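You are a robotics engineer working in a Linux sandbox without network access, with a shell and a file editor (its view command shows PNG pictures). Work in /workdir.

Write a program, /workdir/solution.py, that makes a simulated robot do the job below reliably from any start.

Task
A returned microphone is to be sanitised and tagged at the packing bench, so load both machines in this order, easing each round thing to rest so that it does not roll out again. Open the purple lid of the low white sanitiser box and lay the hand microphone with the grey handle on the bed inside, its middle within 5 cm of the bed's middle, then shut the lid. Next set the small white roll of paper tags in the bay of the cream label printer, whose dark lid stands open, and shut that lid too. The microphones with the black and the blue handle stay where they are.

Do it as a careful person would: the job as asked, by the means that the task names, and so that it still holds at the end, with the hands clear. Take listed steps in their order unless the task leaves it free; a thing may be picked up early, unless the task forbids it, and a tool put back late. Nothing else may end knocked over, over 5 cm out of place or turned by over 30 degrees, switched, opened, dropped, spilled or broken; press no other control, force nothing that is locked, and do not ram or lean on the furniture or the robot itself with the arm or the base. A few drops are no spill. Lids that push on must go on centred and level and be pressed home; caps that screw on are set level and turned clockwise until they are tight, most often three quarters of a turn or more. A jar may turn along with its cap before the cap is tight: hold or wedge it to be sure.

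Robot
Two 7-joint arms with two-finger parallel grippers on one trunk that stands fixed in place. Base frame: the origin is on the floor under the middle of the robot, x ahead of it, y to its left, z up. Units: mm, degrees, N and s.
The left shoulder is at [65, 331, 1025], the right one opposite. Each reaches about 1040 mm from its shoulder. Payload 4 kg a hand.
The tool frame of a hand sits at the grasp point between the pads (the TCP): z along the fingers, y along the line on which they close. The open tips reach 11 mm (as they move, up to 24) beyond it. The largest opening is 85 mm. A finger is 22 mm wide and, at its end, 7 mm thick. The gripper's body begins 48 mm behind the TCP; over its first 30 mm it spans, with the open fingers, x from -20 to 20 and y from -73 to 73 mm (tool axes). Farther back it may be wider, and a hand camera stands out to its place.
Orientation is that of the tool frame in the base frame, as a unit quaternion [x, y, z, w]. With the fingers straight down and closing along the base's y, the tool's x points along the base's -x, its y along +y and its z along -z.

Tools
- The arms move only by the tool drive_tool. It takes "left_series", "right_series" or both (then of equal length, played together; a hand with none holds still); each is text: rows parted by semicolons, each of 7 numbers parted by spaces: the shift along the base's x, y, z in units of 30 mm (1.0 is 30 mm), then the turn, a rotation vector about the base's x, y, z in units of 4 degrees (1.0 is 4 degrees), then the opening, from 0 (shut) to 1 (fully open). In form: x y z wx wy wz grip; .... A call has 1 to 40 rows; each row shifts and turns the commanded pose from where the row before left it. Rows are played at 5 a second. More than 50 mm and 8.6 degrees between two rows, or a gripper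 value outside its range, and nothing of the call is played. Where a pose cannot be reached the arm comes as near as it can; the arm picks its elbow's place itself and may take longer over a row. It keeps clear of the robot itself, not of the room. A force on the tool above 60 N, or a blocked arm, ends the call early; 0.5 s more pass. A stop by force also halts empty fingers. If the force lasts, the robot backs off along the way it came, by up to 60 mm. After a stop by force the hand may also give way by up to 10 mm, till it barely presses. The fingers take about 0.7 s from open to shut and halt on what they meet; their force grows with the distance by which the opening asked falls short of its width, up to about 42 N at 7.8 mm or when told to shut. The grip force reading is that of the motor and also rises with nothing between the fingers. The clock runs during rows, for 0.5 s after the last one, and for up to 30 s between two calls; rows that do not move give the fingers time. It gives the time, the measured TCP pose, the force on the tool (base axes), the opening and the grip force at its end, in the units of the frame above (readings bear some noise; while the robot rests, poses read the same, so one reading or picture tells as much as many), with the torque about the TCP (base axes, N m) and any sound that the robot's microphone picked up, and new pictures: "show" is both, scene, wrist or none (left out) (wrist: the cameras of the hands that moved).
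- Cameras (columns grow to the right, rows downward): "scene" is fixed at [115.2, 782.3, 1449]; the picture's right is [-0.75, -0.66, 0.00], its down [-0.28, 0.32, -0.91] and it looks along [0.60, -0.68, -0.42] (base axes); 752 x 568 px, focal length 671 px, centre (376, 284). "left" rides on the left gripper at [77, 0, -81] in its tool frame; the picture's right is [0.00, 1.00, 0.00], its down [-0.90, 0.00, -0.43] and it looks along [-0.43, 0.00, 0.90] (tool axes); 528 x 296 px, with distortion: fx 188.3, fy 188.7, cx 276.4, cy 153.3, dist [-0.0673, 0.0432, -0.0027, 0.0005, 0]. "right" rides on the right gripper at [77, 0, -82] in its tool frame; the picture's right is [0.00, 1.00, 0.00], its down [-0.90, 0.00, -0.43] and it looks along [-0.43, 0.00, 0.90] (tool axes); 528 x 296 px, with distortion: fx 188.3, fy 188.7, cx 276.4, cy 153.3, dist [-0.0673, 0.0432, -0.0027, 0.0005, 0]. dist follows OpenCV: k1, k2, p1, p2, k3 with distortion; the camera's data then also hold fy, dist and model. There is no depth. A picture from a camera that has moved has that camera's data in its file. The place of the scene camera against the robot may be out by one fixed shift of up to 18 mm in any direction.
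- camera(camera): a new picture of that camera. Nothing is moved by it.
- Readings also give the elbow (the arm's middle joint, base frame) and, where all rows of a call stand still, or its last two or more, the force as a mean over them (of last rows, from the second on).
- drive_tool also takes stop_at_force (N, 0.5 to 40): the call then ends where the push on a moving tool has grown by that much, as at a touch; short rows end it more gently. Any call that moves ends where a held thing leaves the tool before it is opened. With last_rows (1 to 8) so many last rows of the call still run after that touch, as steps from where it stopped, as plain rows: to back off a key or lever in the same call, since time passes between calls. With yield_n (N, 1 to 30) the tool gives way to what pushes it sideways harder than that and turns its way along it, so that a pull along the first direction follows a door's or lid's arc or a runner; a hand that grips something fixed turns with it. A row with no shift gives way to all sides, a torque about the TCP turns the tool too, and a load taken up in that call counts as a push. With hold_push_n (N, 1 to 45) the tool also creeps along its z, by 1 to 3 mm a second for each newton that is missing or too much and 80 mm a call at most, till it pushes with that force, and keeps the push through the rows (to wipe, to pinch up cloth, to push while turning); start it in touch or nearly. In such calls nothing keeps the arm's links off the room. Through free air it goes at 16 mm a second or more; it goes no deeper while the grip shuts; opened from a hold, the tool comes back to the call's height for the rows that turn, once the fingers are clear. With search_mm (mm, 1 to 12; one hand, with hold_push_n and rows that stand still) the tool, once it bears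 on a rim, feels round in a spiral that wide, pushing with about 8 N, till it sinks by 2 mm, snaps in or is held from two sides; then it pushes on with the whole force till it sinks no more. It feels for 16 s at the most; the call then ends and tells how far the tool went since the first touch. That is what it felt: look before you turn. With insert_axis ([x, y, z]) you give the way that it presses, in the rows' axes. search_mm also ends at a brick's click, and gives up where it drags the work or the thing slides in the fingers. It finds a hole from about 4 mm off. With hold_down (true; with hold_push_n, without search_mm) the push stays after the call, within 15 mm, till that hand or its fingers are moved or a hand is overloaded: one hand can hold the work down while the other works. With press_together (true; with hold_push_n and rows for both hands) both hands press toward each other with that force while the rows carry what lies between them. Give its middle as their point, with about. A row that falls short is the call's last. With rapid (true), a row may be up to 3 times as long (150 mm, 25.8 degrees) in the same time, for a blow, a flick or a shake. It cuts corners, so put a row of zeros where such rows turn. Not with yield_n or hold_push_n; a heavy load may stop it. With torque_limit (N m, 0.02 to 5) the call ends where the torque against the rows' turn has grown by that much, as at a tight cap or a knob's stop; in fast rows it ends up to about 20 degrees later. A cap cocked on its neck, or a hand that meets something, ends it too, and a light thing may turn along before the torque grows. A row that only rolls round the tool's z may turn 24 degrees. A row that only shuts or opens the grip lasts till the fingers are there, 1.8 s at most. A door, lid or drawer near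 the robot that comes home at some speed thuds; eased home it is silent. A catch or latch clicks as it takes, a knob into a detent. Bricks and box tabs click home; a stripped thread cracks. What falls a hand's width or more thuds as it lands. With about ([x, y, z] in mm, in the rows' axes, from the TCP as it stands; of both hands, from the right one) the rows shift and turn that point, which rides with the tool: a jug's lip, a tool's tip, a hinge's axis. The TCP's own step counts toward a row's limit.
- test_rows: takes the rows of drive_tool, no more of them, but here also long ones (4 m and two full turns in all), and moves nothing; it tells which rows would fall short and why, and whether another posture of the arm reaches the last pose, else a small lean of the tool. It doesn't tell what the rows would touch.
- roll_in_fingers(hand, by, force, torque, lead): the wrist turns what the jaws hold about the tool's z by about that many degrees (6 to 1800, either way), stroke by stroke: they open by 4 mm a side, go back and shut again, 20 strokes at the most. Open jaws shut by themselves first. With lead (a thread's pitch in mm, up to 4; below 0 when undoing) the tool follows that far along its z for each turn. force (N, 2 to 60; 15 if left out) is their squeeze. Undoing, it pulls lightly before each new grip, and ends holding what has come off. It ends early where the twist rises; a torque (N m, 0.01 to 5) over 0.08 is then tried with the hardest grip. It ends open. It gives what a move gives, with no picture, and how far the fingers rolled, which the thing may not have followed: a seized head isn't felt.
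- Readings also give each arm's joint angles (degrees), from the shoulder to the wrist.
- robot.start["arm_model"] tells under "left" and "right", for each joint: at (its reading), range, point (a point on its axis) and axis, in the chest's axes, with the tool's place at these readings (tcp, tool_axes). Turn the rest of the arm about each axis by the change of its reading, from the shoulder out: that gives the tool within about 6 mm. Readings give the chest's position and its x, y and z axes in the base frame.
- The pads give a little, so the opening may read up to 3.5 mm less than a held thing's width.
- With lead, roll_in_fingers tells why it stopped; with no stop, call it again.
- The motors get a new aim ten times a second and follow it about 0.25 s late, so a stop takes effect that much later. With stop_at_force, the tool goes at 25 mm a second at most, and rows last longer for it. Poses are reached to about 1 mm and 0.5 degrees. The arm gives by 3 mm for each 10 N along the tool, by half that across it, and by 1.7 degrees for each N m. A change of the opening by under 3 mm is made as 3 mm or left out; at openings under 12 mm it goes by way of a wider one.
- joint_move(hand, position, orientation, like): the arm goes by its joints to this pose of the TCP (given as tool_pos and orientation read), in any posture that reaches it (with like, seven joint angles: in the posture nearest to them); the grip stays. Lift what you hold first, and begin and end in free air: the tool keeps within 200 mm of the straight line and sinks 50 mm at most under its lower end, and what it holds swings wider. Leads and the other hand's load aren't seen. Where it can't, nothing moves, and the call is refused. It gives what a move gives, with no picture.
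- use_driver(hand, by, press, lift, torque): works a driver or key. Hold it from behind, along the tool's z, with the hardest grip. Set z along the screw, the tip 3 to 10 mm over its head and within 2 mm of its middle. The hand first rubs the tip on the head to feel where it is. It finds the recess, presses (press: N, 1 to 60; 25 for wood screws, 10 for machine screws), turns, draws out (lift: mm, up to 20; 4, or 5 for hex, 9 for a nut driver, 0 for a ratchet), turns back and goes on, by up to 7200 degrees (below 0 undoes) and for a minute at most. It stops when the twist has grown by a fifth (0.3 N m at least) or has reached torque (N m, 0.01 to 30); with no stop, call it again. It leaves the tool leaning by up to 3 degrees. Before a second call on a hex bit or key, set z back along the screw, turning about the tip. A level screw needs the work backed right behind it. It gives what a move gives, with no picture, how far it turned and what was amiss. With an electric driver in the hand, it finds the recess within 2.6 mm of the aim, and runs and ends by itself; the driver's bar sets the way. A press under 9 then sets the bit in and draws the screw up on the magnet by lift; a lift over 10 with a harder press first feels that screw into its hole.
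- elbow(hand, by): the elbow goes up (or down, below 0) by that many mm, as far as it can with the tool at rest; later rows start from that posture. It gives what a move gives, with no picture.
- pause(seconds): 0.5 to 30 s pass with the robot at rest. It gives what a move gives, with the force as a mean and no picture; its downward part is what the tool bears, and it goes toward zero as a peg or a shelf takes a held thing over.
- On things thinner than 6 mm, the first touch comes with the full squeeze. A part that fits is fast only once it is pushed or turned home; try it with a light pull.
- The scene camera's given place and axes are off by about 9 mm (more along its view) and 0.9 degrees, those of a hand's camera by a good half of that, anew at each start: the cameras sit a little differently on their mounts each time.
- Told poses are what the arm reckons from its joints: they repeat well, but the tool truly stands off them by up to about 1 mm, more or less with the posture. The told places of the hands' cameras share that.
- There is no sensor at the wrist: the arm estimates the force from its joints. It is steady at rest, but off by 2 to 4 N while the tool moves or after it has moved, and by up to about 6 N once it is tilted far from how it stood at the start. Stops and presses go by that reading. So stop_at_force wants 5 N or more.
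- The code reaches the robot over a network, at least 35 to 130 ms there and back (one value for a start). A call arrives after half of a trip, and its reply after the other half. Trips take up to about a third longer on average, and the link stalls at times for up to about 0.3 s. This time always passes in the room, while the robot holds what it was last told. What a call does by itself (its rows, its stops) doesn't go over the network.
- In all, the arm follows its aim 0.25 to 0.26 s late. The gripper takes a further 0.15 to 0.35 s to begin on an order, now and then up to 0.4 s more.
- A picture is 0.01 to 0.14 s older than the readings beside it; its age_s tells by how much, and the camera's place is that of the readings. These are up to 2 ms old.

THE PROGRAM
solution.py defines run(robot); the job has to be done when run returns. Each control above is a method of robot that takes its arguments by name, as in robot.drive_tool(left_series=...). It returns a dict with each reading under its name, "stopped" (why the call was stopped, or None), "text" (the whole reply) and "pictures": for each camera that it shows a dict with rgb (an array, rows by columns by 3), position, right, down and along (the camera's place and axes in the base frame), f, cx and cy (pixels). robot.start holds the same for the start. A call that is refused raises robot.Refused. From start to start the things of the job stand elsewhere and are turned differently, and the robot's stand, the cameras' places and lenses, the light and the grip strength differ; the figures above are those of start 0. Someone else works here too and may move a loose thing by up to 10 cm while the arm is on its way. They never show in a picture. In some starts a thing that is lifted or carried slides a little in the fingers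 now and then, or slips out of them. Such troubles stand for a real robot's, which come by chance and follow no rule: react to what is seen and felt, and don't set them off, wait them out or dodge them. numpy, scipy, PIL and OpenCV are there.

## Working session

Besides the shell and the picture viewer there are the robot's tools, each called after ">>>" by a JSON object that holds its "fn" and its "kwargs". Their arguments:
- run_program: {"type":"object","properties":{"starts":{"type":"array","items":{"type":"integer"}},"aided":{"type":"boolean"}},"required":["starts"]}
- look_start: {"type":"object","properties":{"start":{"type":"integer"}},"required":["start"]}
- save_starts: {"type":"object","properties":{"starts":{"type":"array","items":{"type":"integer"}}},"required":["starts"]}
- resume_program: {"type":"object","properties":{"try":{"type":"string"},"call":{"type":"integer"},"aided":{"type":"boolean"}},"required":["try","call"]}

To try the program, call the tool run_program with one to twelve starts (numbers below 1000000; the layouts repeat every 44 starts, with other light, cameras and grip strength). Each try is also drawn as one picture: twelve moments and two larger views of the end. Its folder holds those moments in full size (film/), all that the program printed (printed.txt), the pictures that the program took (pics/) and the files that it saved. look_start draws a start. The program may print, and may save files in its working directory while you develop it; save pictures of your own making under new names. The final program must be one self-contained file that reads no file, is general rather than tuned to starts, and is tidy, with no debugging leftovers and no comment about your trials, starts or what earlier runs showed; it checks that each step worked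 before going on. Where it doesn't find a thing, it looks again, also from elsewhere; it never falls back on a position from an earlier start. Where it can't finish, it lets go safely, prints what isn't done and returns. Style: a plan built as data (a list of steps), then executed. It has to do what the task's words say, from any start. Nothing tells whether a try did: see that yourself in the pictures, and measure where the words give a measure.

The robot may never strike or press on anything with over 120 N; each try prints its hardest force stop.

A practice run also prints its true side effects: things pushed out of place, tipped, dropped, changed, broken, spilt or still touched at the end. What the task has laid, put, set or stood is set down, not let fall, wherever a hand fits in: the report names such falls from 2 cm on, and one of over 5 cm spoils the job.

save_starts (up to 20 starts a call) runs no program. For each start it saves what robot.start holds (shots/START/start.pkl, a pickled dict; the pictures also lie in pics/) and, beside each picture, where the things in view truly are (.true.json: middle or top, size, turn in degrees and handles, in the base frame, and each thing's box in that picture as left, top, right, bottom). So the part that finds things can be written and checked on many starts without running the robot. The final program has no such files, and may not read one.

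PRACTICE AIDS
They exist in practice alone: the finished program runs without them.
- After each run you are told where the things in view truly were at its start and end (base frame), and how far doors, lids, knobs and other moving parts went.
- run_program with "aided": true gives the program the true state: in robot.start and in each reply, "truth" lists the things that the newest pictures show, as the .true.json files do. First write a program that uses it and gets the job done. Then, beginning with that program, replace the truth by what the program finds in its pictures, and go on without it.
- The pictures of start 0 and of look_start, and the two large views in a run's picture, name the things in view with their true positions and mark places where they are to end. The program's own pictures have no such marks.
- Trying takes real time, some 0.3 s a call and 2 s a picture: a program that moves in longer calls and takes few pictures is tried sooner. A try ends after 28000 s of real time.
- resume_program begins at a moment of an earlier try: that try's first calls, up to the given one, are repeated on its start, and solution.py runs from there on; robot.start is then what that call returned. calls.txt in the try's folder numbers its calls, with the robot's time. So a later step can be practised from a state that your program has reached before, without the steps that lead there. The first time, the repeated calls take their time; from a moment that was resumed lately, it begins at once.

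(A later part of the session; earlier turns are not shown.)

>>> {"fn": "run_program", "kwargs": {"starts": [94,100,91,113,92,93,96,130], "aided": true}}

```text
start 94: the program ran to its end; ended at 348 s after 168 calls; force stops 0; side effects: none; picture: runs/019_start94/film.png
truly, at the start (base frame, mm): microphone sanitiser lid middle [879.0, 460.0, 966.0], turned to -0.0 degrees (shut 0.0, open 100.0); hand microphone middle [637.0, 527.0, 902.0], turned 83.0 degrees; tag roll middle [550.0, 27.0, 895.0], turned 160.0 degrees; label printer roll bay top [900.0, -80.0, 942.0], turned -90.0 degrees; label printer lid middle [986.0, -80.0, 992.0], turned to 100.0 degrees (shut 0.0, open 100.0); battery pack middle [500.0, 140.0, 890.0], turned -80.0 degrees; uncrimped badge middle [510.0, -220.0, 883.0], turned -90.0 degrees; field recorder record key middle [626.0, 145.0, 917.0], slid to -0.0 (shut 0.0, open 3.0); field recorder  switch middle [619.0, 210.0, 919.0], turned to -7.0 degrees (shut -7.0, open 7.0); battery pack middle [500.0, 250.0, 890.0], turned -90.0 degrees; label printer print key middle [770.0, -100.0, 942.0], slid to -0.0 (shut 0.0, open 3.0); label printer power switch middle [780.0, -25.0, 944.0], turned to -7.0 degrees (shut -7.0, open 7.0); uncrimped badge middle [510.0, -290.0, 883.0], turned -90.0 degrees; badge press lever middle [758.0, -320.0, 1120.0], turned to -42.0 degrees (shut -42.0, open 0.0); field recorder battery lid middle [731.0, 173.0, 936.0], turned to -0.0 degrees (shut 0.0, open 100.0); field recorder middle [707.0, 171.0, 904.0], turned -86.0 degrees
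truly, at the end (base frame, mm): microphone sanitiser lid middle [879.0, 460.0, 966.0], turned to -0.0 degrees (shut 0.0, open 100.0); hand microphone middle [637.0, 527.0, 902.0], turned 83.0 degrees; tag roll middle [898.0, -78.0, 957.0], turned 135.0 degrees; label printer roll bay top [900.0, -80.0, 942.0], turned -90.0 degrees; label printer lid middle [986.0, -80.0, 992.0], turned to 100.0 degrees (shut 0.0, open 100.0); label printer print key middle [770.0, -100.0, 942.0], slid to -0.0 (shut 0.0, open 3.0); label printer power switch middle [780.0, -25.0, 944.0], turned to -7.0 degrees (shut -7.0, open 7.0); label printer middle [810.0, -80.0, 914.0], turned -90.0 degrees; badge press lever middle [758.0, -320.0, 1120.0], turned to -42.0 degrees (shut -42.0, open 0.0); badge press middle [815.0, -320.0, 955.0], turned -90.0 degrees; field recorder battery lid middle [731.0, 173.0, 936.0], turned to -0.0 degrees (shut 0.0, open 100.0); label printer cord middle [1058.0, -93.0, 927.0]; pack charger bay contact middle [955.0, 145.0, 916.0], slid to -0.0 (shut 0.0, open 7.0); field recorder middle [707.0, 171.0, 904.0], turned -86.0 degrees; field recorder record key middle [626.0, 145.0, 917.0], slid to -0.0 (shut 0.0, open 3.0); label printer plug middle [1122.0, -100.0, 1051.0], turned -90.0 degrees
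truly, parts that move: microphone sanitiser lid turns from 0 (shut) to 100 (open) degrees: -0 at the start, -0 to -0 on the way, -0 at the end; label printer lid turns from 0 (shut) to 100 (open) degrees: 100 at the start, 100 to 100 on the way, 100 at the end; field recorder record key slides from 0 (shut) to 3 (open) mm: -0 at the start, -0 to -0 on the way, -0 at the end; field recorder  switch turns from -7 (shut) to 7 (open) degrees: -7 at the start, -7 to -7 on the way, -7 at the end; label printer print key slides from 0 (shut) to 3 (open) mm: -0 at the start, -0 to -0 on the way, -0 at the end; label printer power switch turns from -7 (shut) to 7 (open) degrees: -7 at the start, -7 to -7 on the way, -7 at the end; badge press lever turns from -42 (shut) to 0 (open) degrees: -42 at the start, -42 to -42 on the way, -42 at the end; field recorder battery lid turns from 0 (shut) to 100 (open) degrees: -0 at the start, -0 to -0 on the way, -0 at the end
Could UPSET (30.6,)
Both machines are loaded and shut.

start 100: the program ran to its end; ended at 342 s after 168 calls; force stops 0; side effects: none; picture: runs/019_start100/film.png
truly, at the start (base frame, mm): microphone sanitiser lid middle [879.0, 460.0, 966.0], turned to -0.0 degrees (shut 0.0, open 100.0); hand microphone middle [630.0, 501.0, 902.0], turned -90.0 degrees; tag roll middle [523.0, -110.0, 895.0], turned -14.0 degrees; label printer roll bay top [900.0, -80.0, 942.0], turned -90.0 degrees; label printer lid middle [986.0, -80.0, 992.0], turned to 100.0 degrees (shut 0.0, open 100.0); uncrimped badge middle [510.0, -220.0, 883.0], turned -90.0 degrees; battery pack middle [500.0, 140.0, 890.0], turned -80.0 degrees; battery pack middle [500.0, 250.0, 890.0], turned -90.0 degrees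; uncrimped badge middle [510.0, -290.0, 883.0], turned -90.0 degrees; field recorder record key middle [626.0, 145.0, 917.0], slid to -0.0 (shut 0.0, open 3.0); field recorder  switch middle [619.0, 210.0, 919.0], turned to -7.0 degrees (shut -7.0, open 7.0); uncrimped badge middle [510.0, -360.0, 883.0], turned -90.0 degrees; hand microphone middle [490.0, 481.0, 902.0], turned -80.0 degrees
truly, at the end (base frame, mm): microphone sanitiser lid middle [879.0, 460.0, 966.0], turned to -0.0 degrees (shut 0.0, open 100.0); hand microphone middle [630.0, 501.0, 902.0], turned -90.0 degrees; tag roll middle [898.0, -79.0, 957.0], turned -33.0 degrees; label printer roll bay top [900.0, -80.0, 942.0], turned -90.0 degrees; label printer lid middle [986.0, -80.0, 992.0], turned to 100.0 degrees (shut 0.0, open 100.0); label printer print key middle [770.0, -100.0, 942.0], slid to -0.0 (shut 0.0, open 3.0); label printer power switch middle [780.0, -25.0, 944.0], turned to -7.0 degrees (shut -7.0, open 7.0); label printer middle [810.0, -80.0, 914.0], turned -90.0 degrees; badge press lever middle [758.0, -320.0, 1120.0], turned to -42.0 degrees (shut -42.0, open 0.0); badge press middle [815.0, -320.0, 955.0], turned -90.0 degrees; field recorder battery lid middle [731.0, 173.0, 936.0], turned to -0.0 degrees (shut 0.0, open 100.0); label printer cord middle [1058.0, -93.0, 927.0]; pack charger bay contact middle [955.0, 145.0, 916.0], slid to -0.0 (shut 0.0, open 7.0); field recorder middle [707.0, 171.0, 904.0], turned -86.0 degrees; field recorder record key middle [626.0, 145.0, 917.0], slid to -0.0 (shut 0.0, open 3.0); battery pack middle [500.0, 250.0, 890.0], turned -90.0 degrees
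truly, parts that move: microphone sanitiser lid turns from 0 (shut) to 100 (open) degrees: -0 at the start, -0 to -0 on the way, -0 at the end; label printer lid turns from 0 (shut) to 100 (open) degrees: 100 at the start, 100 to 100 on the way, 100 at the end; field recorder record key slides from 0 (shut) to 3 (open) mm: -0 at the start, -0 to -0 on the way, -0 at the end; field recorder  switch turns from -7 (shut) to 7 (open) degrees: -7 at the start, -7 to -7 on the way, -7 at the end; field recorder battery lid turns from 0 (shut) to 100 (open) degrees: -0 at the start, -0 to -0 on the way, -0 at the end; badge press lever turns from -42 (shut) to 0 (open) degrees: -42 at the start, -42 to -42 on the way, -42 at the end; label printer print key slides from 0 (shut) to 3 (open) mm: -0 at the start, -0 to -0 on the way, -0 at the end; label printer power switch turns from -7 (shut) to 7 (open) degrees: -7 at the start, -7 to -7 on the way, -7 at the end
Could UPSET (30.6,)
Both machines are loaded and shut.

start 91: the program ran to its end; ended at 267 s after 128 calls; force stops 0; side effects: none; picture: runs/019_start91/film.png
truly, at the start (base frame, mm): microphone sanitiser lid middle [911.0, -331.0, 966.0], turned to -0.0 degrees (shut 0.0, open 100.0); hand microphone middle [746.0, -164.0, 902.0], turned 32.0 degrees; tag roll middle [308.0, -538.0, 895.0], turned -105.0 degrees; label printer roll bay top [545.0, -728.0, 942.0], turned -135.0 degrees; label printer lid middle [606.0, -789.0, 992.0], turned to 100.0 degrees (shut 0.0, open 100.0); label printer print key middle [439.0, -650.0, 942.0], slid to -0.0 (shut 0.0, open 3.0); label printer power switch middle [499.0, -604.0, 944.0], turned to -7.0 degrees (shut -7.0, open 7.0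); badge press lever middle [275.0, -798.0, 1120.0], turned to -42.0 degrees (shut -42.0, open 0.0); field recorder record key middle [510.0, -375.0, 917.0], slid to -0.0 (shut 0.0, open 3.0); uncrimped badge middle [170.0, -551.0, 883.0], turned -135.0 degrees; battery pack middle [495.0, -212.0, 890.0], turned -135.0 degrees; label printer middle [481.0, -664.0, 914.0], turned -135.0 degrees; field recorder battery lid middle [604.0, -430.0, 936.0], turned to -0.0 degrees (shut 0.0, open 100.0); battery pack middle [417.0, -290.0, 890.0], turned -125.0 degrees; field recorder middle [586.0, -414.0, 904.0], turned -131.0 degrees; field recorder  switch middle [551.0, -324.0, 919.0], turned to -7.0 degrees (shut -7.0, open 7.0)
truly, at the end (base frame, mm): microphone sanitiser lid middle [911.0, -331.0, 966.0], turned to -0.0 degrees (shut 0.0, open 100.0); hand microphone middle [746.0, -164.0, 902.0], turned 32.0 degrees; microphone sanitiser bed top [912.0, -332.0, 920.0], turned -135.0 degrees; tag roll middle [545.0, -726.0, 957.0], turned 82.0 degrees; label printer roll bay top [545.0, -728.0, 942.0], turned -135.0 degrees; label printer lid middle [606.0, -789.0, 992.0], turned to 100.0 degrees (shut 0.0, open 100.0); label printer print key middle [439.0, -650.0, 942.0], slid to -0.0 (shut 0.0, open 3.0); label printer power switch middle [499.0, -604.0, 944.0], turned to -7.0 degrees (shut -7.0, open 7.0); label printer middle [481.0, -664.0, 914.0], turned -135.0 degrees; badge press lever middle [275.0, -798.0, 1120.0], turned to -42.0 degrees (shut -42.0, open 0.0); badge press middle [315.0, -838.0, 955.0], turned -135.0 degrees; field recorder battery lid middle [604.0, -430.0, 936.0], turned to -0.0 degrees (shut 0.0, open 100.0); label printer cord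 middle [647.0, -849.0, 927.0]; pack charger bay contact middle [742.0, -608.0, 916.0], slid to -0.0 (shut 0.0, open 7.0); field recorder middle [586.0, -414.0, 904.0], turned -131.0 degrees; field recorder record key middle [510.0, -375.0, 917.0], slid to -0.0 (shut 0.0, open 3.0)
truly, parts that move: microphone sanitiser lid turns from 0 (shut) to 100 (open) degrees: -0 at the start, -0 to -0 on the way, -0 at the end; label printer lid turns from 0 (shut) to 100 (open) degrees: 100 at the start, 100 to 100 on the way, 100 at the end; label printer print key slides from 0 (shut) to 3 (open) mm: -0 at the start, -0 to -0 on the way, -0 at the end; label printer power switch turns from -7 (shut) to 7 (open) degrees: -7 at the start, -7 to -7 on the way, -7 at the end; badge press lever turns from -42 (shut) to 0 (open) degrees: -42 at the start, -42 to -42 on the way, -42 at the end; field recorder record key slides from 0 (shut) to 3 (open) mm: -0 at the start, -0 to -0 on the way, -0 at the end; field recorder battery lid turns from 0 (shut) to 100 (open) degrees: -0 at the start, -0 to -0 on the way, -0 at the end; field recorder  switch turns from -7 (shut) to 7 (open) degrees: -7 at the start, -7 to -7 on the way, -7 at the end
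Could UPSET (30.6, 15)
Both machines are loaded and shut.

start 113: the program ran to its end; ended at 270 s after 128 calls; force stops 0; side effects: none; picture: runs/019_start113/film.png
truly, at the start (base frame, mm): microphone sanitiser lid middle [911.0, -331.0, 966.0], turned to -0.0 degrees (shut 0.0, open 100.0); hand microphone middle [720.0, -209.0, 902.0], turned 26.0 degrees; tag roll middle [293.0, -557.0, 895.0], turned 178.0 degrees; label printer roll bay top [544.0, -728.0, 942.0], turned -135.0 degrees; label printer lid middle [605.0, -789.0, 992.0], turned to 100.0 degrees (shut 0.0, open 100.0); battery pack middle [417.0, -290.0, 890.0], turned -125.0 degrees; hand microphone middle [651.0, -42.0, 902.0], turned -125.0 degrees; field recorder record key middle [510.0, -375.0, 917.0], slid to -0.0 (shut 0.0, open 3.0); battery pack middle [495.0, -212.0, 890.0], turned -135.0 degrees; field recorder  switch middle [551.0, -324.0, 919.0], turned to -7.0 degrees (shut -7.0, open 7.0); hand microphone middle [708.0, -84.0, 902.0], turned -130.0 degrees; field recorder battery lid middle [604.0, -430.0, 936.0], turned to -0.0 degrees (shut 0.0, open 100.0); field recorder middle [585.0, -414.0, 904.0], turned -131.0 degrees; uncrimped badge middle [170.0, -552.0, 883.0], turned -135.0 degrees; label printer power switch middle [498.0, -605.0, 944.0], turned to -7.0 degrees (shut -7.0, open 7.0); label printer print key middle [438.0, -651.0, 942.0], slid to -0.0 (shut 0.0, open 3.0)
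truly, at the end (base frame, mm): microphone sanitiser lid middle [911.0, -331.0, 966.0], turned to -0.0 degrees (shut 0.0, open 100.0); hand microphone middle [720.0, -209.0, 902.0], turned 26.0 degrees; microphone sanitiser bed top [912.0, -332.0, 920.0], turned -135.0 degrees; tag roll middle [542.0, -728.0, 957.0], turned -143.0 degrees; label printer roll bay top [544.0, -728.0, 942.0], turned -135.0 degrees; label printer lid middle [605.0, -789.0, 992.0], turned to 100.0 degrees (shut 0.0, open 100.0); label printer print key middle [438.0, -651.0, 942.0], slid to -0.0 (shut 0.0, open 3.0); label printer power switch middle [498.0, -605.0, 944.0], turned to -7.0 degrees (shut -7.0, open 7.0); label printer middle [481.0, -665.0, 914.0], turned -135.0 degrees; badge press lever middle [274.0, -798.0, 1120.0], turned to -42.0 degrees (shut -42.0, open 0.0); badge press middle [315.0, -838.0, 955.0], turned -135.0 degrees; field recorder battery lid middle [604.0, -430.0, 936.0], turned to -0.0 degrees (shut 0.0, open 100.0); label printer cord middle [647.0, -849.0, 927.0]; pack charger bay contact middle [742.0, -608.0, 916.0], slid to -0.0 (shut 0.0, open 7.0); field recorder middle [585.0, -414.0, 904.0], turned -131.0 degrees; field recorder record key middle [510.0, -375.0, 917.0], slid to -0.0 (shut 0.0, open 3.0)
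truly, parts that move: microphone sanitiser lid turns from 0 (shut) to 100 (open) degrees: -0 at the start, -0 to -0 on the way, -0 at the end; label printer lid turns from 0 (shut) to 100 (open) degrees: 100 at the start, 100 to 100 on the way, 100 at the end; field recorder record key slides from 0 (shut) to 3 (open) mm: -0 at the start, -0 to -0 on the way, -0 at the end; field recorder  switch turns from -7 (shut) to 7 (open) degrees: -7 at the start, -7 to -7 on the way, -7 at the end; field recorder battery lid turns from 0 (shut) to 100 (open) degrees: -0 at the start, -0 to -0 on the way, -0 at the end; label printer power switch turns from -7 (shut) to 7 (open) degrees: -7 at the start, -7 to -7 on the way, -7 at the end; label printer print key slides from 0 (shut) to 3 (open) mm: -0 at the start, -0 to -0 on the way, -0 at the end; badge press lever turns from -42 (shut) to 0 (open) degrees: -42 at the start, -42 to -42 on the way, -42 at the end
Could UPSET (30.6, 15)
Both machines are loaded and shut.

start 92: the program ran to its end; ended at 343 s after 168 calls; force stops 0; side effects: none; picture: runs/019_start92/film.png
truly, at the start (base frame, mm): microphone sanitiser lid middle [876.0, -367.0, 966.0], turned to -0.0 degrees (shut 0.0, open 100.0); hand microphone middle [729.0, -162.0, 902.0], turned -135.0 degrees; tag roll middle [260.0, -532.0, 895.0], turned 83.0 degrees; label printer roll bay top [509.0, -764.0, 942.0], turned -135.0 degrees; label printer lid middle [570.0, -825.0, 992.0], turned to 100.0 degrees (shut 0.0, open 100.0); field recorder record key middle [474.0, -410.0, 917.0], slid to -0.0 (shut 0.0, open 3.0); battery pack middle [382.0, -325.0, 890.0], turned -125.0 degrees; label printer power switch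 middle [463.0, -640.0, 944.0], turned to -7.0 degrees (shut -7.0, open 7.0); label printer print key middle [403.0, -686.0, 942.0], slid to -0.0 (shut 0.0, open 3.0); field recorder  switch middle [516.0, -360.0, 919.0], turned to -7.0 degrees (shut -7.0, open 7.0); battery pack middle [460.0, -247.0, 890.0], turned -135.0 degrees; field recorder battery lid middle [568.0, -465.0, 936.0], turned to -0.0 degrees (shut 0.0, open 100.0); uncrimped badge middle [134.0, -587.0, 883.0], turned -135.0 degrees; hand microphone middle [616.0, -77.0, 902.0], turned -125.0 degrees; field recorder middle [550.0, -449.0, 904.0], turned -131.0 degrees; badge press lever middle [239.0, -833.0, 1120.0], turned to -42.0 degrees (shut -42.0, open 0.0)
truly, at the end (base frame, mm): microphone sanitiser lid middle [876.0, -367.0, 966.0], turned to -0.0 degrees (shut 0.0, open 100.0); hand microphone middle [729.0, -162.0, 902.0], turned -135.0 degrees; microphone sanitiser bed top [877.0, -368.0, 920.0], turned -135.0 degrees; tag roll middle [508.0, -762.0, 957.0], turned -131.0 degrees; label printer roll bay top [509.0, -764.0, 942.0], turned -135.0 degrees; label printer lid middle [570.0, -825.0, 992.0], turned to 100.0 degrees (shut 0.0, open 100.0); label printer print key middle [403.0, -686.0, 942.0], slid to -0.0 (shut 0.0, open 3.0); label printer power switch middle [463.0, -640.0, 944.0], turned to -7.0 degrees (shut -7.0, open 7.0); label printer middle [445.0, -700.0, 914.0], turned -135.0 degrees; badge press lever middle [239.0, -833.0, 1120.0], turned to -42.0 degrees (shut -42.0, open 0.0); badge press middle [279.0, -873.0, 955.0], turned -135.0 degrees; field recorder battery lid middle [568.0, -465.0, 936.0], turned to -0.0 degrees (shut 0.0, open 100.0); label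 printer cord middle [612.0, -884.0, 927.0]; pack charger bay contact middle [707.0, -644.0, 916.0], slid to -0.0 (shut 0.0, open 7.0); field recorder middle [550.0, -449.0, 904.0], turned -131.0 degrees; field recorder record key middle [474.0, -410.0, 917.0], slid to -0.0 (shut 0.0, open 3.0)
truly, parts that move: microphone sanitiser lid turns from 0 (shut) to 100 (open) degrees: -0 at the start, -0 to -0 on the way, -0 at the end; label printer lid turns from 0 (shut) to 100 (open) degrees: 100 at the start, 100 to 100 on the way, 100 at the end; field recorder record key slides from 0 (shut) to 3 (open) mm: -0 at the start, -0 to -0 on the way, -0 at the end; label printer power switch turns from -7 (shut) to 7 (open) degrees: -7 at the start, -7 to -7 on the way, -7 at the end; label printer print key slides from 0 (shut) to 3 (open) mm: -0 at the start, -0 to -0 on the way, -0 at the end; field recorder  switch turns from -7 (shut) to 7 (open) degrees: -7 at the start, -7 to -7 on the way, -7 at the end; field recorder battery lid turns from 0 (shut) to 100 (open) degrees: -0 at the start, -0 to -0 on the way, -0 at the end; badge press lever turns from -42 (shut) to 0 (open) degrees: -42 at the start, -42 to -42 on the way, -42 at the end
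Could UPSET (30.6,)
Both machines are loaded and shut.

start 93: the program ran to its end; ended at 161 s after 90 calls; force stops 0; side effects: tag roll tipped; picture: runs/019_start93/film.png
truly, at the start (base frame, mm): microphone sanitiser lid middle [367.0, 876.0, 966.0], turned to -0.0 degrees (shut 0.0, open 100.0); hand microphone middle [227.0, 686.0, 902.0], turned -44.0 degrees; tag roll middle [430.0, 346.0, 895.0], turned 34.0 degrees; label printer roll bay top [764.0, 509.0, 942.0], turned -45.0 degrees; label printer lid middle [825.0, 570.0, 992.0], turned to 100.0 degrees (shut 0.0, open 100.0); field recorder  switch middle [360.0, 515.0, 919.0], turned to -7.0 degrees (shut -7.0, open 7.0); field recorder record key middle [410.0, 474.0, 917.0], slid to -0.0 (shut 0.0, open 3.0); field recorder battery lid middle [465.0, 568.0, 936.0], turned to -0.0 degrees (shut 0.0, open 100.0); battery pack middle [325.0, 382.0, 890.0], turned -35.0 degrees; battery pack middle [248.0, 460.0, 890.0], turned -45.0 degrees; field recorder middle [450.0, 550.0, 904.0], turned -41.0 degrees; microphone sanitiser start key middle [336.0, 746.0, 922.0], slid to -0.0 (shut 0.0, open 3.0); label printer power switch middle [640.0, 463.0, 944.0], turned to -7.0 degrees (shut -7.0, open 7.0); uncrimped badge middle [587.0, 134.0, 883.0], turned -45.0 degrees; hand microphone middle [120.0, 672.0, 902.0], turned -40.0 degrees; hand microphone middle [77.0, 616.0, 902.0], turned -35.0 degrees
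truly, at the end (base frame, mm): microphone sanitiser lid middle [367.0, 876.0, 966.0], turned to -0.0 degrees (shut 0.0, open 100.0); hand microphone middle [227.0, 686.0, 902.0], turned -44.0 degrees; tag roll middle [581.0, 232.0, 895.0], turned 100.0 degrees; label printer roll bay top [764.0, 509.0, 942.0], turned -45.0 degrees; label printer lid middle [825.0, 570.0, 992.0], turned to 100.0 degrees (shut 0.0, open 100.0); battery pack middle [325.0, 382.0, 890.0], turned -35.0 degrees; field recorder record key middle [410.0, 474.0, 917.0], slid to -0.0 (shut 0.0, open 3.0); uncrimped badge middle [587.0, 134.0, 883.0], turned -45.0 degrees; field recorder  switch middle [360.0, 515.0, 919.0], turned to -7.0 degrees (shut -7.0, open 7.0); label printer power switch middle [640.0, 463.0, 944.0], turned to -7.0 degrees (shut -7.0, open 7.0); label printer print key middle [686.0, 403.0, 942.0], slid to -0.0 (shut 0.0, open 3.0); battery pack middle [248.0, 460.0, 890.0], turned -45.0 degrees; field recorder battery lid middle [465.0, 568.0, 936.0], turned to -0.0 degrees (shut 0.0, open 100.0); uncrimped badge middle [636.0, 85.0, 883.0], turned -45.0 degrees; field recorder middle [450.0, 550.0, 904.0], turned -41.0 degrees; badge press lever middle [833.0, 239.0, 1120.0], turned to -42.0 degrees (shut -42.0, open 0.0)
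truly, parts that move: microphone sanitiser lid turns from 0 (shut) to 100 (open) degrees: -0 at the start, -0 to -0 on the way, -0 at the end; label printer lid turns from 0 (shut) to 100 (open) degrees: 100 at the start, 100 to 100 on the way, 100 at the end; field recorder  switch turns from -7 (shut) to 7 (open) degrees: -7 at the start, -7 to -7 on the way, -7 at the end; field recorder record key slides from 0 (shut) to 3 (open) mm: -0 at the start, -0 to -0 on the way, -0 at the end; field recorder battery lid turns from 0 (shut) to 100 (open) degrees: -0 at the start, -0 to -0 on the way, -0 at the end; microphone sanitiser start key slides from 0 (shut) to 3 (open) mm: -0 at the start, -0 to -0 on the way, -0 at the end; label printer power switch turns from -7 (shut) to 7 (open) degrees: -7 at the start, -7 to -7 on the way, -7 at the end; label printer print key slides from 0 (shut) to 3 (open) mm: -0 at the start, -0 to -0 on the way, -0 at the end
Could UPSET (30.6,)
Could not upset: it slipped out of the left hand.
Could not upset: the tag roll is nowhere in view.
Could not upset: the tag roll is nowhere in view.
Not done: upset; see that the tag roll lies the right way up; set the tag roll in the bay.

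start 96: the program ran to its end; ended at 184 s after 95 calls; force stops 0; side effects: none; picture: runs/019_start96/film.png
truly, at the start (base frame, mm): microphone sanitiser lid middle [367.0, 876.0, 966.0], turned to -0.0 degrees (shut 0.0, open 100.0); hand microphone middle [162.0, 729.0, 902.0], turned -45.0 degrees; tag roll middle [532.0, 234.0, 895.0], turned -159.0 degrees; label printer roll bay top [764.0, 509.0, 942.0], turned -45.0 degrees; label printer lid middle [825.0, 570.0, 992.0], turned to 100.0 degrees (shut 0.0, open 100.0); field recorder  switch middle [360.0, 516.0, 919.0], turned to -7.0 degrees (shut -7.0, open 7.0); field recorder record key middle [410.0, 474.0, 917.0], slid to -0.0 (shut 0.0, open 3.0); battery pack middle [325.0, 382.0, 890.0], turned -35.0 degrees; battery pack middle [247.0, 460.0, 890.0], turned -45.0 degrees; field recorder battery lid middle [465.0, 568.0, 936.0], turned to -0.0 degrees (shut 0.0, open 100.0); field recorder middle [449.0, 550.0, 904.0], turned -41.0 degrees; uncrimped badge middle [587.0, 134.0, 883.0], turned -45.0 degrees; uncrimped badge middle [636.0, 85.0, 883.0], turned -45.0 degrees; label printer power switch middle [640.0, 463.0, 944.0], turned to -7.0 degrees (shut -7.0, open 7.0); microphone sanitiser start key middle [336.0, 746.0, 922.0], slid to -0.0 (shut 0.0, open 3.0); uncrimped badge middle [686.0, 35.0, 883.0], turned -45.0 degrees
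truly, at the end (base frame, mm): microphone sanitiser lid middle [367.0, 876.0, 966.0], turned to -0.0 degrees (shut 0.0, open 100.0); hand microphone middle [162.0, 729.0, 902.0], turned -45.0 degrees; tag roll middle [525.0, 267.0, 895.0], turned -160.0 degrees; label printer roll bay top [764.0, 509.0, 942.0], turned -45.0 degrees; label printer lid middle [825.0, 570.0, 992.0], turned to 100.0 degrees (shut 0.0, open 100.0); battery pack middle [325.0, 382.0, 890.0], turned -35.0 degrees; field recorder record key middle [410.0, 474.0, 917.0], slid to -0.0 (shut 0.0, open 3.0); uncrimped badge middle [587.0, 134.0, 883.0], turned -45.0 degrees; field recorder  switch middle [360.0, 516.0, 919.0], turned to -7.0 degrees (shut -7.0, open 7.0); label printer power switch middle [640.0, 463.0, 944.0], turned to -7.0 degrees (shut -7.0, open 7.0); label printer print key middle [686.0, 403.0, 942.0], slid to -0.0 (shut 0.0, open 3.0); battery pack middle [247.0, 460.0, 890.0], turned -45.0 degrees; field recorder battery lid middle [465.0, 568.0, 936.0], turned to -0.0 degrees (shut 0.0, open 100.0); uncrimped badge middle [636.0, 85.0, 883.0], turned -45.0 degrees; field recorder middle [449.0, 550.0, 904.0], turned -41.0 degrees; badge press lever middle [833.0, 239.0, 1120.0], turned to -42.0 degrees (shut -42.0, open 0.0)
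truly, parts that move: microphone sanitiser lid turns from 0 (shut) to 100 (open) degrees: -0 at the start, -0 to -0 on the way, -0 at the end; label printer lid turns from 0 (shut) to 100 (open) degrees: 100 at the start, 100 to 100 on the way, 100 at the end; field recorder  switch turns from -7 (shut) to 7 (open) degrees: -7 at the start, -7 to -7 on the way, -7 at the end; field recorder record key slides from 0 (shut) to 3 (open) mm: -0 at the start, -0 to -0 on the way, -0 at the end; field recorder battery lid turns from 0 (shut) to 100 (open) degrees: -0 at the start, -0 to -0 on the way, -0 at the end; label printer power switch turns from -7 (shut) to 7 (open) degrees: -7 at the start, -7 to -7 on the way, -7 at the end; microphone sanitiser start key slides from 0 (shut) to 3 (open) mm: -0 at the start, -0 to -0 on the way, -0 at the end; label printer print key slides from 0 (shut) to 3 (open) mm: -0 at the start, -0 to -0 on the way, -0 at the end
Could UPSET (30.6,)
Could not upset: the left hand fell 12 mm and 28 degrees short.
Could UPSET (30.6,)
Could not upset: the left hand fell 15 mm and 29 degrees short.
Could UPSET (30.6,)
Could not upset: the left hand fell 14 mm and 29 degrees short.
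Not done: upset; see that the tag roll lies the right way up; set the tag roll in the bay.

start 130: the program ran to its end; ended at 268 s after 128 calls; force stops 0; side effects: none; picture: runs/019_start130/film.png
truly, at the start (base frame, mm): microphone sanitiser lid middle [876.0, -367.0, 966.0], turned to -0.0 degrees (shut 0.0, open 100.0); hand microphone middle [642.0, -273.0, 902.0], turned -144.0 degrees; tag roll middle [204.0, -549.0, 895.0], turned 8.0 degrees; label printer roll bay top [509.0, -764.0, 942.0], turned -135.0 degrees; label printer lid middle [570.0, -825.0, 992.0], turned to 100.0 degrees (shut 0.0, open 100.0); field recorder record key middle [474.0, -410.0, 917.0], slid to -0.0 (shut 0.0, open 3.0); battery pack middle [382.0, -325.0, 890.0], turned -125.0 degrees; field recorder  switch middle [516.0, -360.0, 919.0], turned to -7.0 degrees (shut -7.0, open 7.0); field recorder battery lid middle [568.0, -465.0, 936.0], turned to -0.0 degrees (shut 0.0, open 100.0); field recorder middle [550.0, -449.0, 904.0], turned -131.0 degrees; label printer power switch middle [463.0, -640.0, 944.0], turned to -7.0 degrees (shut -7.0, open 7.0); battery pack middle [460.0, -247.0, 890.0], turned -135.0 degrees; label printer print key middle [403.0, -686.0, 942.0], slid to -0.0 (shut 0.0, open 3.0); hand microphone middle [616.0, -77.0, 902.0], turned -125.0 degrees; uncrimped badge middle [134.0, -587.0, 883.0], turned -135.0 degrees; hand microphone middle [673.0, -120.0, 902.0], turned -130.0 degrees
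truly, at the end (base frame, mm): microphone sanitiser lid middle [876.0, -367.0, 966.0], turned to -0.0 degrees (shut 0.0, open 100.0); hand microphone middle [642.0, -273.0, 902.0], turned -144.0 degrees; microphone sanitiser bed top [877.0, -368.0, 920.0], turned -135.0 degrees; tag roll middle [510.0, -763.0, 957.0], turned 154.0 degrees; label printer roll bay top [509.0, -764.0, 942.0], turned -135.0 degrees; label printer lid middle [570.0, -825.0, 992.0], turned to 100.0 degrees (shut 0.0, open 100.0); label printer print key middle [403.0, -686.0, 942.0], slid to -0.0 (shut 0.0, open 3.0); label printer power switch middle [463.0, -640.0, 944.0], turned to -7.0 degrees (shut -7.0, open 7.0); label printer middle [445.0, -700.0, 914.0], turned -135.0 degrees; badge press lever middle [239.0, -833.0, 1120.0], turned to -42.0 degrees (shut -42.0, open 0.0); badge press middle [279.0, -873.0, 955.0], turned -135.0 degrees; field recorder battery lid middle [568.0, -465.0, 936.0], turned to -0.0 degrees (shut 0.0, open 100.0); label printer cord middle [612.0, -884.0, 927.0]; pack charger bay contact middle [707.0, -644.0, 916.0], slid to -0.0 (shut 0.0, open 7.0); field recorder middle [550.0, -449.0, 904.0], turned -131.0 degrees; field recorder record key middle [474.0, -410.0, 917.0], slid to -0.0 (shut 0.0, open 3.0)
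truly, parts that move: microphone sanitiser lid turns from 0 (shut) to 100 (open) degrees: -0 at the start, -0 to -0 on the way, -0 at the end; label printer lid turns from 0 (shut) to 100 (open) degrees: 100 at the start, 100 to 100 on the way, 100 at the end; field recorder record key slides from 0 (shut) to 3 (open) mm: -0 at the start, -0 to -0 on the way, -0 at the end; field recorder  switch turns from -7 (shut) to 7 (open) degrees: -7 at the start, -7 to -7 on the way, -7 at the end; field recorder battery lid turns from 0 (shut) to 100 (open) degrees: -0 at the start, -0 to -0 on the way, -0 at the end; label printer power switch turns from -7 (shut) to 7 (open) degrees: -7 at the start, -7 to -7 on the way, -7 at the end; label printer print key slides from 0 (shut) to 3 (open) mm: -0 at the start, -0 to -0 on the way, -0 at the end; badge press lever turns from -42 (shut) to 0 (open) degrees: -42 at the start, -42 to -42 on the way, -42 at the end
Could UPSET (30.6, 15)
Both machines are loaded and shut.
```

```bash
cd /workdir && grep -n "tumble\|Could" runs/019_start96/log.txt | cut -c1-190 | head -14; echo; grep -n "put\|Could\|sight\|grip hold" runs/019_start93/log.txt | cut -c1-190 | head -14; for s in 94 91 92; do echo $s; grep "tumble" runs/019_start$s/log.txt | cut -c1-150 | head -7;  grep "sight at" runs/019_start$s/log.txt | cut -c1-150; done
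```

```text
20:Could UPSET (30.6,)
38:#37 t77 ld upset.tumble p 550.7 235.1 965.7 F 1 0 -0 w 80.4 0 j 31 61 34 39 -2 118 -114 el 380 144 1224  {'left hand out of reach, approached as far as the arm can': 'row 20 (row 20: join
39:Could not upset: the left hand fell 12 mm and 28 degrees short.
49:Could UPSET (30.6,)
67:#63 t125 ld upset.tumble p 549.0 237.0 966.2 F 1 -0 -0 w 80.4 0 j 31 61 35 40 -3 117 -113 el 379 143 1226  {'left hand out of reach, approached as far as the arm can': 'row 20 (row 20: jo
68:Could not upset: the left hand fell 15 mm and 29 degrees short.
78:Could UPSET (30.6,)
96:#89 t173 ld upset.tumble p 549.4 235.6 965.3 F 0 -0 -1 w 80.4 0 j 30 60 30 39 1 118 -115 el 382 152 1229  {'left hand out of reach, approached as far as the arm can': 'row 20 (row 20: joi
97:Could not upset: the left hand fell 14 mm and 29 degrees short.

19:   sight at 431.8 349.5 895.0 yaw 44 tilt 0 ERR 3.7 1.3 0.0 yaw 0 true tilt 0 T0 cpu 1.4 | 1.00(432 350 895) 0.96(439 343 916) 0.51(430 465 901) 0.33(630 376 895)
20:Could UPSET (30.6,)
21:   grip hold -1.5 2.5 15.0 take lean 20 hd -60 cost 2.4 put lean 20 hd -50 cost 2.0 cpu 0.1
30:#29 t58 ld upset.bring.put p 425.7 348.6 1005.5 F 2 -1 -2 w 61.6 35 j -13 -1 -2 120 -13 44 34 el 50 333 1445  
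31:#30 t60 ld upset.bring.put p 479.3 239.1 1005.8 F -1 -2 -0 w 49.2 0 j 3 7 -13 111 7 43 -13 el 108 333 1443 stopped in row 8 (left hand): the held thing left the tool; the commanded p {'he
32:Could not upset: it slipped out of the left hand.
41:   sight None true [([581.0, 232.0, 895.0], 100.0, 180)] T0 cpu 1.1 | 0.52(425 466 896) 0.40(372 511 895) 0.38(435 453 921) 0.37(406 473 957)
44:   sight None true [([581.0, 232.0, 895.0], 100.0, 180)] T0 cpu 1.2 | 0.49(751 498 980) 0.35(866 258 895) 0.29(766 496 921) 0.28(612 659 921)
47:   sight None true [([581.0, 232.0, 895.0], 100.0, 180)] T0 cpu 1.3 | 0.42(746 491 973) 0.35(598 668 895) 0.32(869 265 895) 0.26(788 252 953)
50:   sight None true [([581.0, 232.0, 895.0], 100.0, 180)] T0 cpu 1.4 | 0.49(630 458 901) 0.40(632 460 921) 0.32(749 503 971) 0.31(640 462 957)
53:   sight None true [([581.0, 232.0, 895.0], 100.0, 180)] T0 cpu 1.2 | 0.40(757 495 957) 0.38(628 460 921) 0.31(749 522 895) 0.23(656 450 957)
56:   sight None true [([581.0, 232.0, 895.0], 100.0, 180)] T0 cpu 1.3 | 0.52(630 376 895) 0.33(579 234 895) 0.33(577 239 909) 0.33(870 264 902)
59:   sight None true [([581.0, 232.0, 895.0], 100.0, 180)] T0 cpu 1.2 | 0.48(630 377 895) 0.36(620 367 921) 0.34(602 357 962) 0.33(578 234 895)
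60:Could not upset: the tag roll is nowhere in view.
94
#37 t80 rd upset.tumble p 562.6 -138.0 968.2 F -2 3 1 w 80.8 0 j -42 85 -103 89 46 62 48 el 363 -619 1069  
#38 t84 rd upset.tumble.reach p 560.7 -96.7 903.9 F -0 1 2 w 80.8 0 j -38 89 -97 92 52 55 47 el 381 -602 1036  
#39 t86 rd tumble.clasp.grip p 560.7 -96.8 904.2 F -1 1 3 w 61.9 24 j -38 89 -97 92 52 55 47 el 381 -602 1036  
#40 t91 rd upset.tumble p 561.1 -75.8 931.6 F -1 -1 1 w 61.9 24 j 29 62 -40 45 55 110 37 el 386 -159 1228  
#41 t94 rd upset.tumble p 561.4 -76.4 921.4 F -2 -1 2 w 61.9 24 j 29 62 -39 46 55 109 36 el 388 -159 1225 stopped in row 8 (right hand): the force on 
#42 t95 rd upset.tumble.grip p 561.4 -76.4 921.4 F -2 -2 1 w 81.3 0 j 29 62 -39 46 55 109 36 el 388 -159 1225  
#43 t96 rd tumble.let_go.grip p 561.4 -76.3 921.3 F -1 -2 1 w 85.3 0 j 29 62 -39 45 55 109 37 el 389 -157 1222  
   sight at 548.9 27.2 895.0 yaw 1 tilt 0 ERR -1.1 0.3 0.0 yaw 0 true tilt 0 T0 cpu 1.3 | 1.00(549 27 895) 1.00(549 19 913) 0.35(623 131 895) 0.32(615
   sight at 561.1 -83.2 910.6 yaw 93 tilt 0 ERR 0.8 -1.1 -0.4 yaw 0 true tilt 90 T1 cpu 1.7 | 0.96(561 -83 911) 0.68(685 -76 896) 0.67(713 -75 901) 0.
   sight at 562.5 -81.9 895.0 yaw 1 tilt 0 ERR 1.5 1.1 0.0 yaw 0 true tilt 180 T2 cpu 0.9 | 1.00(562 -82 895) 0.44(617 148 957) 0.42(698 -76 895) 0.41
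   sight at 563.3 -82.2 895.0 yaw 1 tilt 0 ERR 1.3 1.8 0.0 yaw 0 true tilt 0 T0 cpu 1.1 | 1.00(563 -82 895) 0.33(623 133 895) 0.31(610 147 957) 0.28(6
   sight at 563.2 -82.2 895.0 yaw 1 tilt 0 ERR 1.2 1.8 0.0 yaw 0 true tilt 0 T0 cpu 1.3 | 1.00(563 -82 895) 0.45(619 114 921) 0.41(624 132 898) 0.27(6
   sight at 899.0 -76.6 957.0 yaw 1 tilt 0 ERR 1.1 1.4 0.0 yaw 0 true tilt 0 T0 cpu 1.2 | 0.90(899 -77 957) 0.33(805 -343 885) 0.20(896 148 895) 0.18(
91
#37 t80 rd upset.tumble p 267.2 -526.7 967.3 F 2 -1 0 w 80.3 0 j 45 -66 92 118 12 63 86 el -201 -606 1205  
#38 t83 rd upset.tumble.reach p 296.4 -496.7 904.4 F 1 -1 1 w 80.3 0 j 51 -70 99 126 18 49 85 el -178 -642 1177  
#39 t84 rd tumble.clasp.grip p 296.4 -496.8 904.1 F 2 -2 3 w 61.6 32 j 51 -70 99 126 18 49 86 el -179 -642 1176  
#40 t90 rd upset.tumble p 310.8 -480.6 931.0 F -0 -2 -1 w 61.6 31 j 135 -31 127 116 44 83 14 el 223 -470 1387  
#41 t92 rd upset.tumble p 310.2 -481.2 919.9 F 0 -1 2 w 61.6 32 j 136 -33 127 117 45 82 12 el 230 -475 1382 stopped in row 8 (right hand): the force o
#42 t93 rd upset.tumble.grip p 310.2 -481.2 919.9 F 0 -1 1 w 80.3 0 j 136 -33 127 117 45 82 12 el 230 -475 1382  
#43 t98 rd upset.tumble.reach p 296.0 -496.6 919.9 F 1 -0 1 w 80.3 0 j 50 -71 94 125 20 52 80 el -186 -641 1167  
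   sight at 310.2 -536.3 895.0 yaw -44 tilt 0 ERR 0.4 2.8 0.0 yaw 0 true tilt 0 T0 cpu 1.2 | 1.00(310 -536 895) 0.40(487 -394 921) 0.40(502 -384 895) 
   sight at 305.3 -486.4 895.0 yaw -44 tilt 0 ERR 0.5 2.7 0.0 yaw 0 true tilt 180 T2 cpu 0.9 | 1.00(305 -486 895) 0.47(554 -328 894) 0.46(391 -563 957
   sight at 304.7 -486.0 895.0 yaw -44 tilt 0 ERR 0.5 1.9 0.0 yaw 0 true tilt 0 T0 cpu 1.1 | 1.00(305 -486 895) 0.45(486 -392 918) 0.42(528 -394 962) 
   sight at 304.7 -486.0 895.0 yaw -44 tilt 0 ERR 0.5 1.9 0.0 yaw 0 true tilt 0 T0 cpu 1.2 | 1.00(305 -486 895) 0.39(486 -394 921) 0.33(500 -385 895) 
   sight at 546.3 -724.1 957.0 yaw -44 tilt 0 ERR -0.4 2.3 0.0 yaw 0 true tilt 0 T0 cpu 1.3 | 0.93(546 -724 957) 0.33(291 -843 884) 0.29(718 -542 921)
92
#37 t83 rd upset.tumble p 228.1 -562.1 968.4 F -0 0 -1 w 81.2 0 j -68 33 35 111 -41 97 168 el 143 -547 1376  
#38 t87 rd upset.tumble.reach p 257.0 -533.0 904.2 F -1 0 -2 w 81.2 0 j -72 37 22 119 -45 82 170 el 133 -574 1360  
#39 t88 rd tumble.clasp.grip p 257.0 -533.1 904.4 F -1 0 -1 w 62.0 22 j -72 37 22 119 -45 82 170 el 133 -574 1360  
#40 t93 rd upset.tumble p 271.1 -518.6 931.4 F -0 1 2 w 62.0 22 j -4 19 9 121 30 64 39 el 196 -344 1423  
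#41 t95 rd upset.tumble p 272.0 -517.9 927.8 F -1 2 2 w 62.0 22 j -4 19 9 121 30 64 38 el 200 -344 1422 stopped in row 5 (right hand): the force on th
#42 t97 rd upset.tumble.grip p 272.0 -518.0 927.8 F -1 2 2 w 80.8 0 j -4 19 9 121 30 64 38 el 200 -344 1422  
#43 t98 rd tumble.let_go.grip p 271.9 -518.0 927.8 F -1 2 1 w 84.8 0 j -4 19 9 121 30 64 38 el 200 -344 1422  
   sight at 259.5 -531.4 895.0 yaw -45 tilt 0 ERR -0.8 0.0 0.0 yaw 0 true tilt 0 T0 cpu 1.1 | 1.00(259 -531 895) 0.38(487 -378 921) 0.37(463 -422 895)
   sight at 267.3 -527.5 910.6 yaw 45 tilt 0 ERR -0.8 0.2 -0.4 yaw 0 true tilt 90 T1 cpu 1.6 | 0.92(267 -527 911) 0.72(361 -689 945) 0.70(339 -333 937
   sight at 266.8 -523.0 895.0 yaw -45 tilt 0 ERR -0.2 -0.1 0.0 yaw 0 true tilt 180 T2 cpu 0.9 | 1.00(267 -523 895) 0.54(353 -601 955) 0.51(470 -404 9
   sight at 266.5 -522.8 895.0 yaw -45 tilt 0 ERR -0.5 -0.2 0.0 yaw 0 true tilt 0 T0 cpu 1.2 | 1.00(267 -523 895) 0.38(449 -431 921) 0.35(467 -402 957
   sight at 266.5 -522.8 895.0 yaw -45 tilt 0 ERR -0.5 -0.2 0.0 yaw 0 true tilt 0 T0 cpu 1.1 | 1.00(267 -523 895) 0.36(485 -377 923) 0.30(462 -423 895
   sight at 507.1 -761.0 957.0 yaw -45 tilt 0 ERR -1.3 0.1 0.0 yaw 0 true tilt 0 T0 cpu 1.2 | 0.96(507 -761 957) 0.33(252 -877 885) 0.26(742 -615 891)
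```

```bash
cd /workdir && ls -d runs/01[0-4]* | wc -l; for r in runs/01[0-4]*; do grep -H "^Could" $r/log.txt | cut -c1-130; done; grep -h -A30 "it slipped out" runs/01[0-4]*/log.txt | grep "sight\|slipped" | cut -c1-170
```

```text
34
runs/010_start91/log.txt:Could not set the tag roll in the bay: the tag roll is no longer where it was seen.
runs/011_start101/log.txt:Could not lay the grey microphone on the bed: the grey microphone is no longer where it was seen.
runs/011_start101/log.txt:Could not lay the grey microphone on the bed: it slipped out of the left hand.
runs/011_start101/log.txt:Could not shut the sanitiser's lid: the sanitiser and its lid cannot be made out.
runs/011_start101/log.txt:Could not open the sanitiser's lid: the sanitiser and its lid cannot be made out.
runs/011_start90/log.txt:Could not lay the grey microphone on the bed: the fingers met something on the way down.
runs/011_start90/log.txt:Could not lay the grey microphone on the bed: the left hand fell 19 mm and 0 degrees short.
runs/011_start90/log.txt:Could not set the tag roll in the bay: it slipped out of the right hand.
runs/011_start94/log.txt:Could not lay the grey microphone on the bed: the grey microphone is no longer where it was seen.
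runs/011_start96/log.txt:Could not lay the grey microphone on the bed: the grey microphone is no longer where it was seen.
runs/011_start98/log.txt:Could not set the tag roll in the bay: it slipped out of the right hand.
runs/012_start109/log.txt:Could not lay the grey microphone on the bed: the grey microphone is no longer where it was seen.
runs/012_start110/log.txt:Could not set the tag roll in the bay: it slipped out of the right hand.
runs/014_start113/log.txt:Could not find the sanitiser: the views of the sanitiser do not agree.
runs/014_start115/log.txt:Could not set the tag roll in the bay: the tag roll is no longer where it was seen.
runs/014_start115/log.txt:Could not set the tag roll in the bay: it slipped out of the right hand.
runs/014_start121/log.txt:Could not lay the grey microphone on the bed: the grey microphone is no longer where it was seen.
Could not lay the grey microphone on the bed: it slipped out of the left hand.
   sight at 671.1 500.0 902.0 yaw -81 tilt 0 ERR 0.8 -1.1 0.0 yaw 2 true tilt 1 cpu 4.3 | 0.91(671 500 902)q-0.20 h-0.09 0.87(561 489 902)q-0.51 h-0.02 0.80(491 479 902)q
   sight at 877.2 461.9 942.0 yaw -91 tilt 0 ERR 1.2 -0.8 0.0 yaw 1 true tilt 1 cpu 4.6 | 0.87(877 462 942)q-0.18 h-0.09 0.57(936 449 901)q-0.06 h-0.01 0.47(894 449 902)q
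Could not set the tag roll in the bay: it slipped out of the right hand.
   sight at 612.6 -35.7 895.0 yaw 0 tilt 0 ERR 0.6 -0.7 0.0 yaw 0 true tilt 0 cpu 1.3 | 0.96(613 -36 895) 0.95(609 -43 915) 0.43(668 -135 957) 0.41(709 -342 957)
   sight at 898.9 -130.3 957.0 yaw 0 tilt 0 ERR -0.1 0.7 0.0 yaw 0 true tilt 0 cpu 1.1 | 0.92(899 -130 957) 0.51(959 137 895) 0.39(798 -391 887) 0.38(898 96 895)
Could not set the tag roll in the bay: it slipped out of the right hand.
   sight at 599.4 -171.9 895.0 yaw -0 tilt 0 ERR -0.6 0.1 0.0 yaw 0 true tilt 0 cpu 1.1 | 1.00(599 -172 895) 1.00(596 -168 912) 0.34(627 79 895) 0.26(622 143 895)
   sight at 900.6 -129.0 957.0 yaw -0 tilt 0 ERR -0.4 -0.0 0.0 yaw 0 true tilt 0 cpu 1.3 | 0.92(901 -129 957) 0.33(798 -392 885) 0.33(920 81 957) 0.23(899 95 895)
Could not set the tag roll in the bay: it slipped out of the right hand.
   sight at 554.6 -99.0 895.0 yaw 0 tilt 0 ERR -0.4 0.0 0.0 yaw 0 true tilt 0 cpu 1.1 | 1.00(555 -99 895) 0.32(627 128 895) 0.30(708 -80 895) 0.30(666 -81 971)
   sight at 899.2 -80.2 957.0 yaw 0 tilt 0 ERR -0.8 -0.2 0.0 yaw 0 true tilt 0 cpu 1.3 | 0.91(899 -80 957) 0.33(799 -343 884) 0.32(879 106 953) 0.29(898 138 895)
Could not set the tag roll in the bay: it slipped out of the right hand.
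   sight None true [([821.0, -129.0, 955.0], 4.0, 0)] cpu 1.3 | 0.40(624 81 895) 0.34(653 100 957) 0.30(614 98 957) 0.29(677 159 895)
   sight at 821.2 -128.4 957.0 yaw 1 tilt 0 ERR 0.2 0.6 2.0 yaw 0 true tilt 0 cpu 1.3 | 1.00(821 -128 957) 0.37(919 83 957) 0.37(884 56 959) 0.33(801 -391 884)grep: runs/013_start103/log.txt: No such file or directory
```

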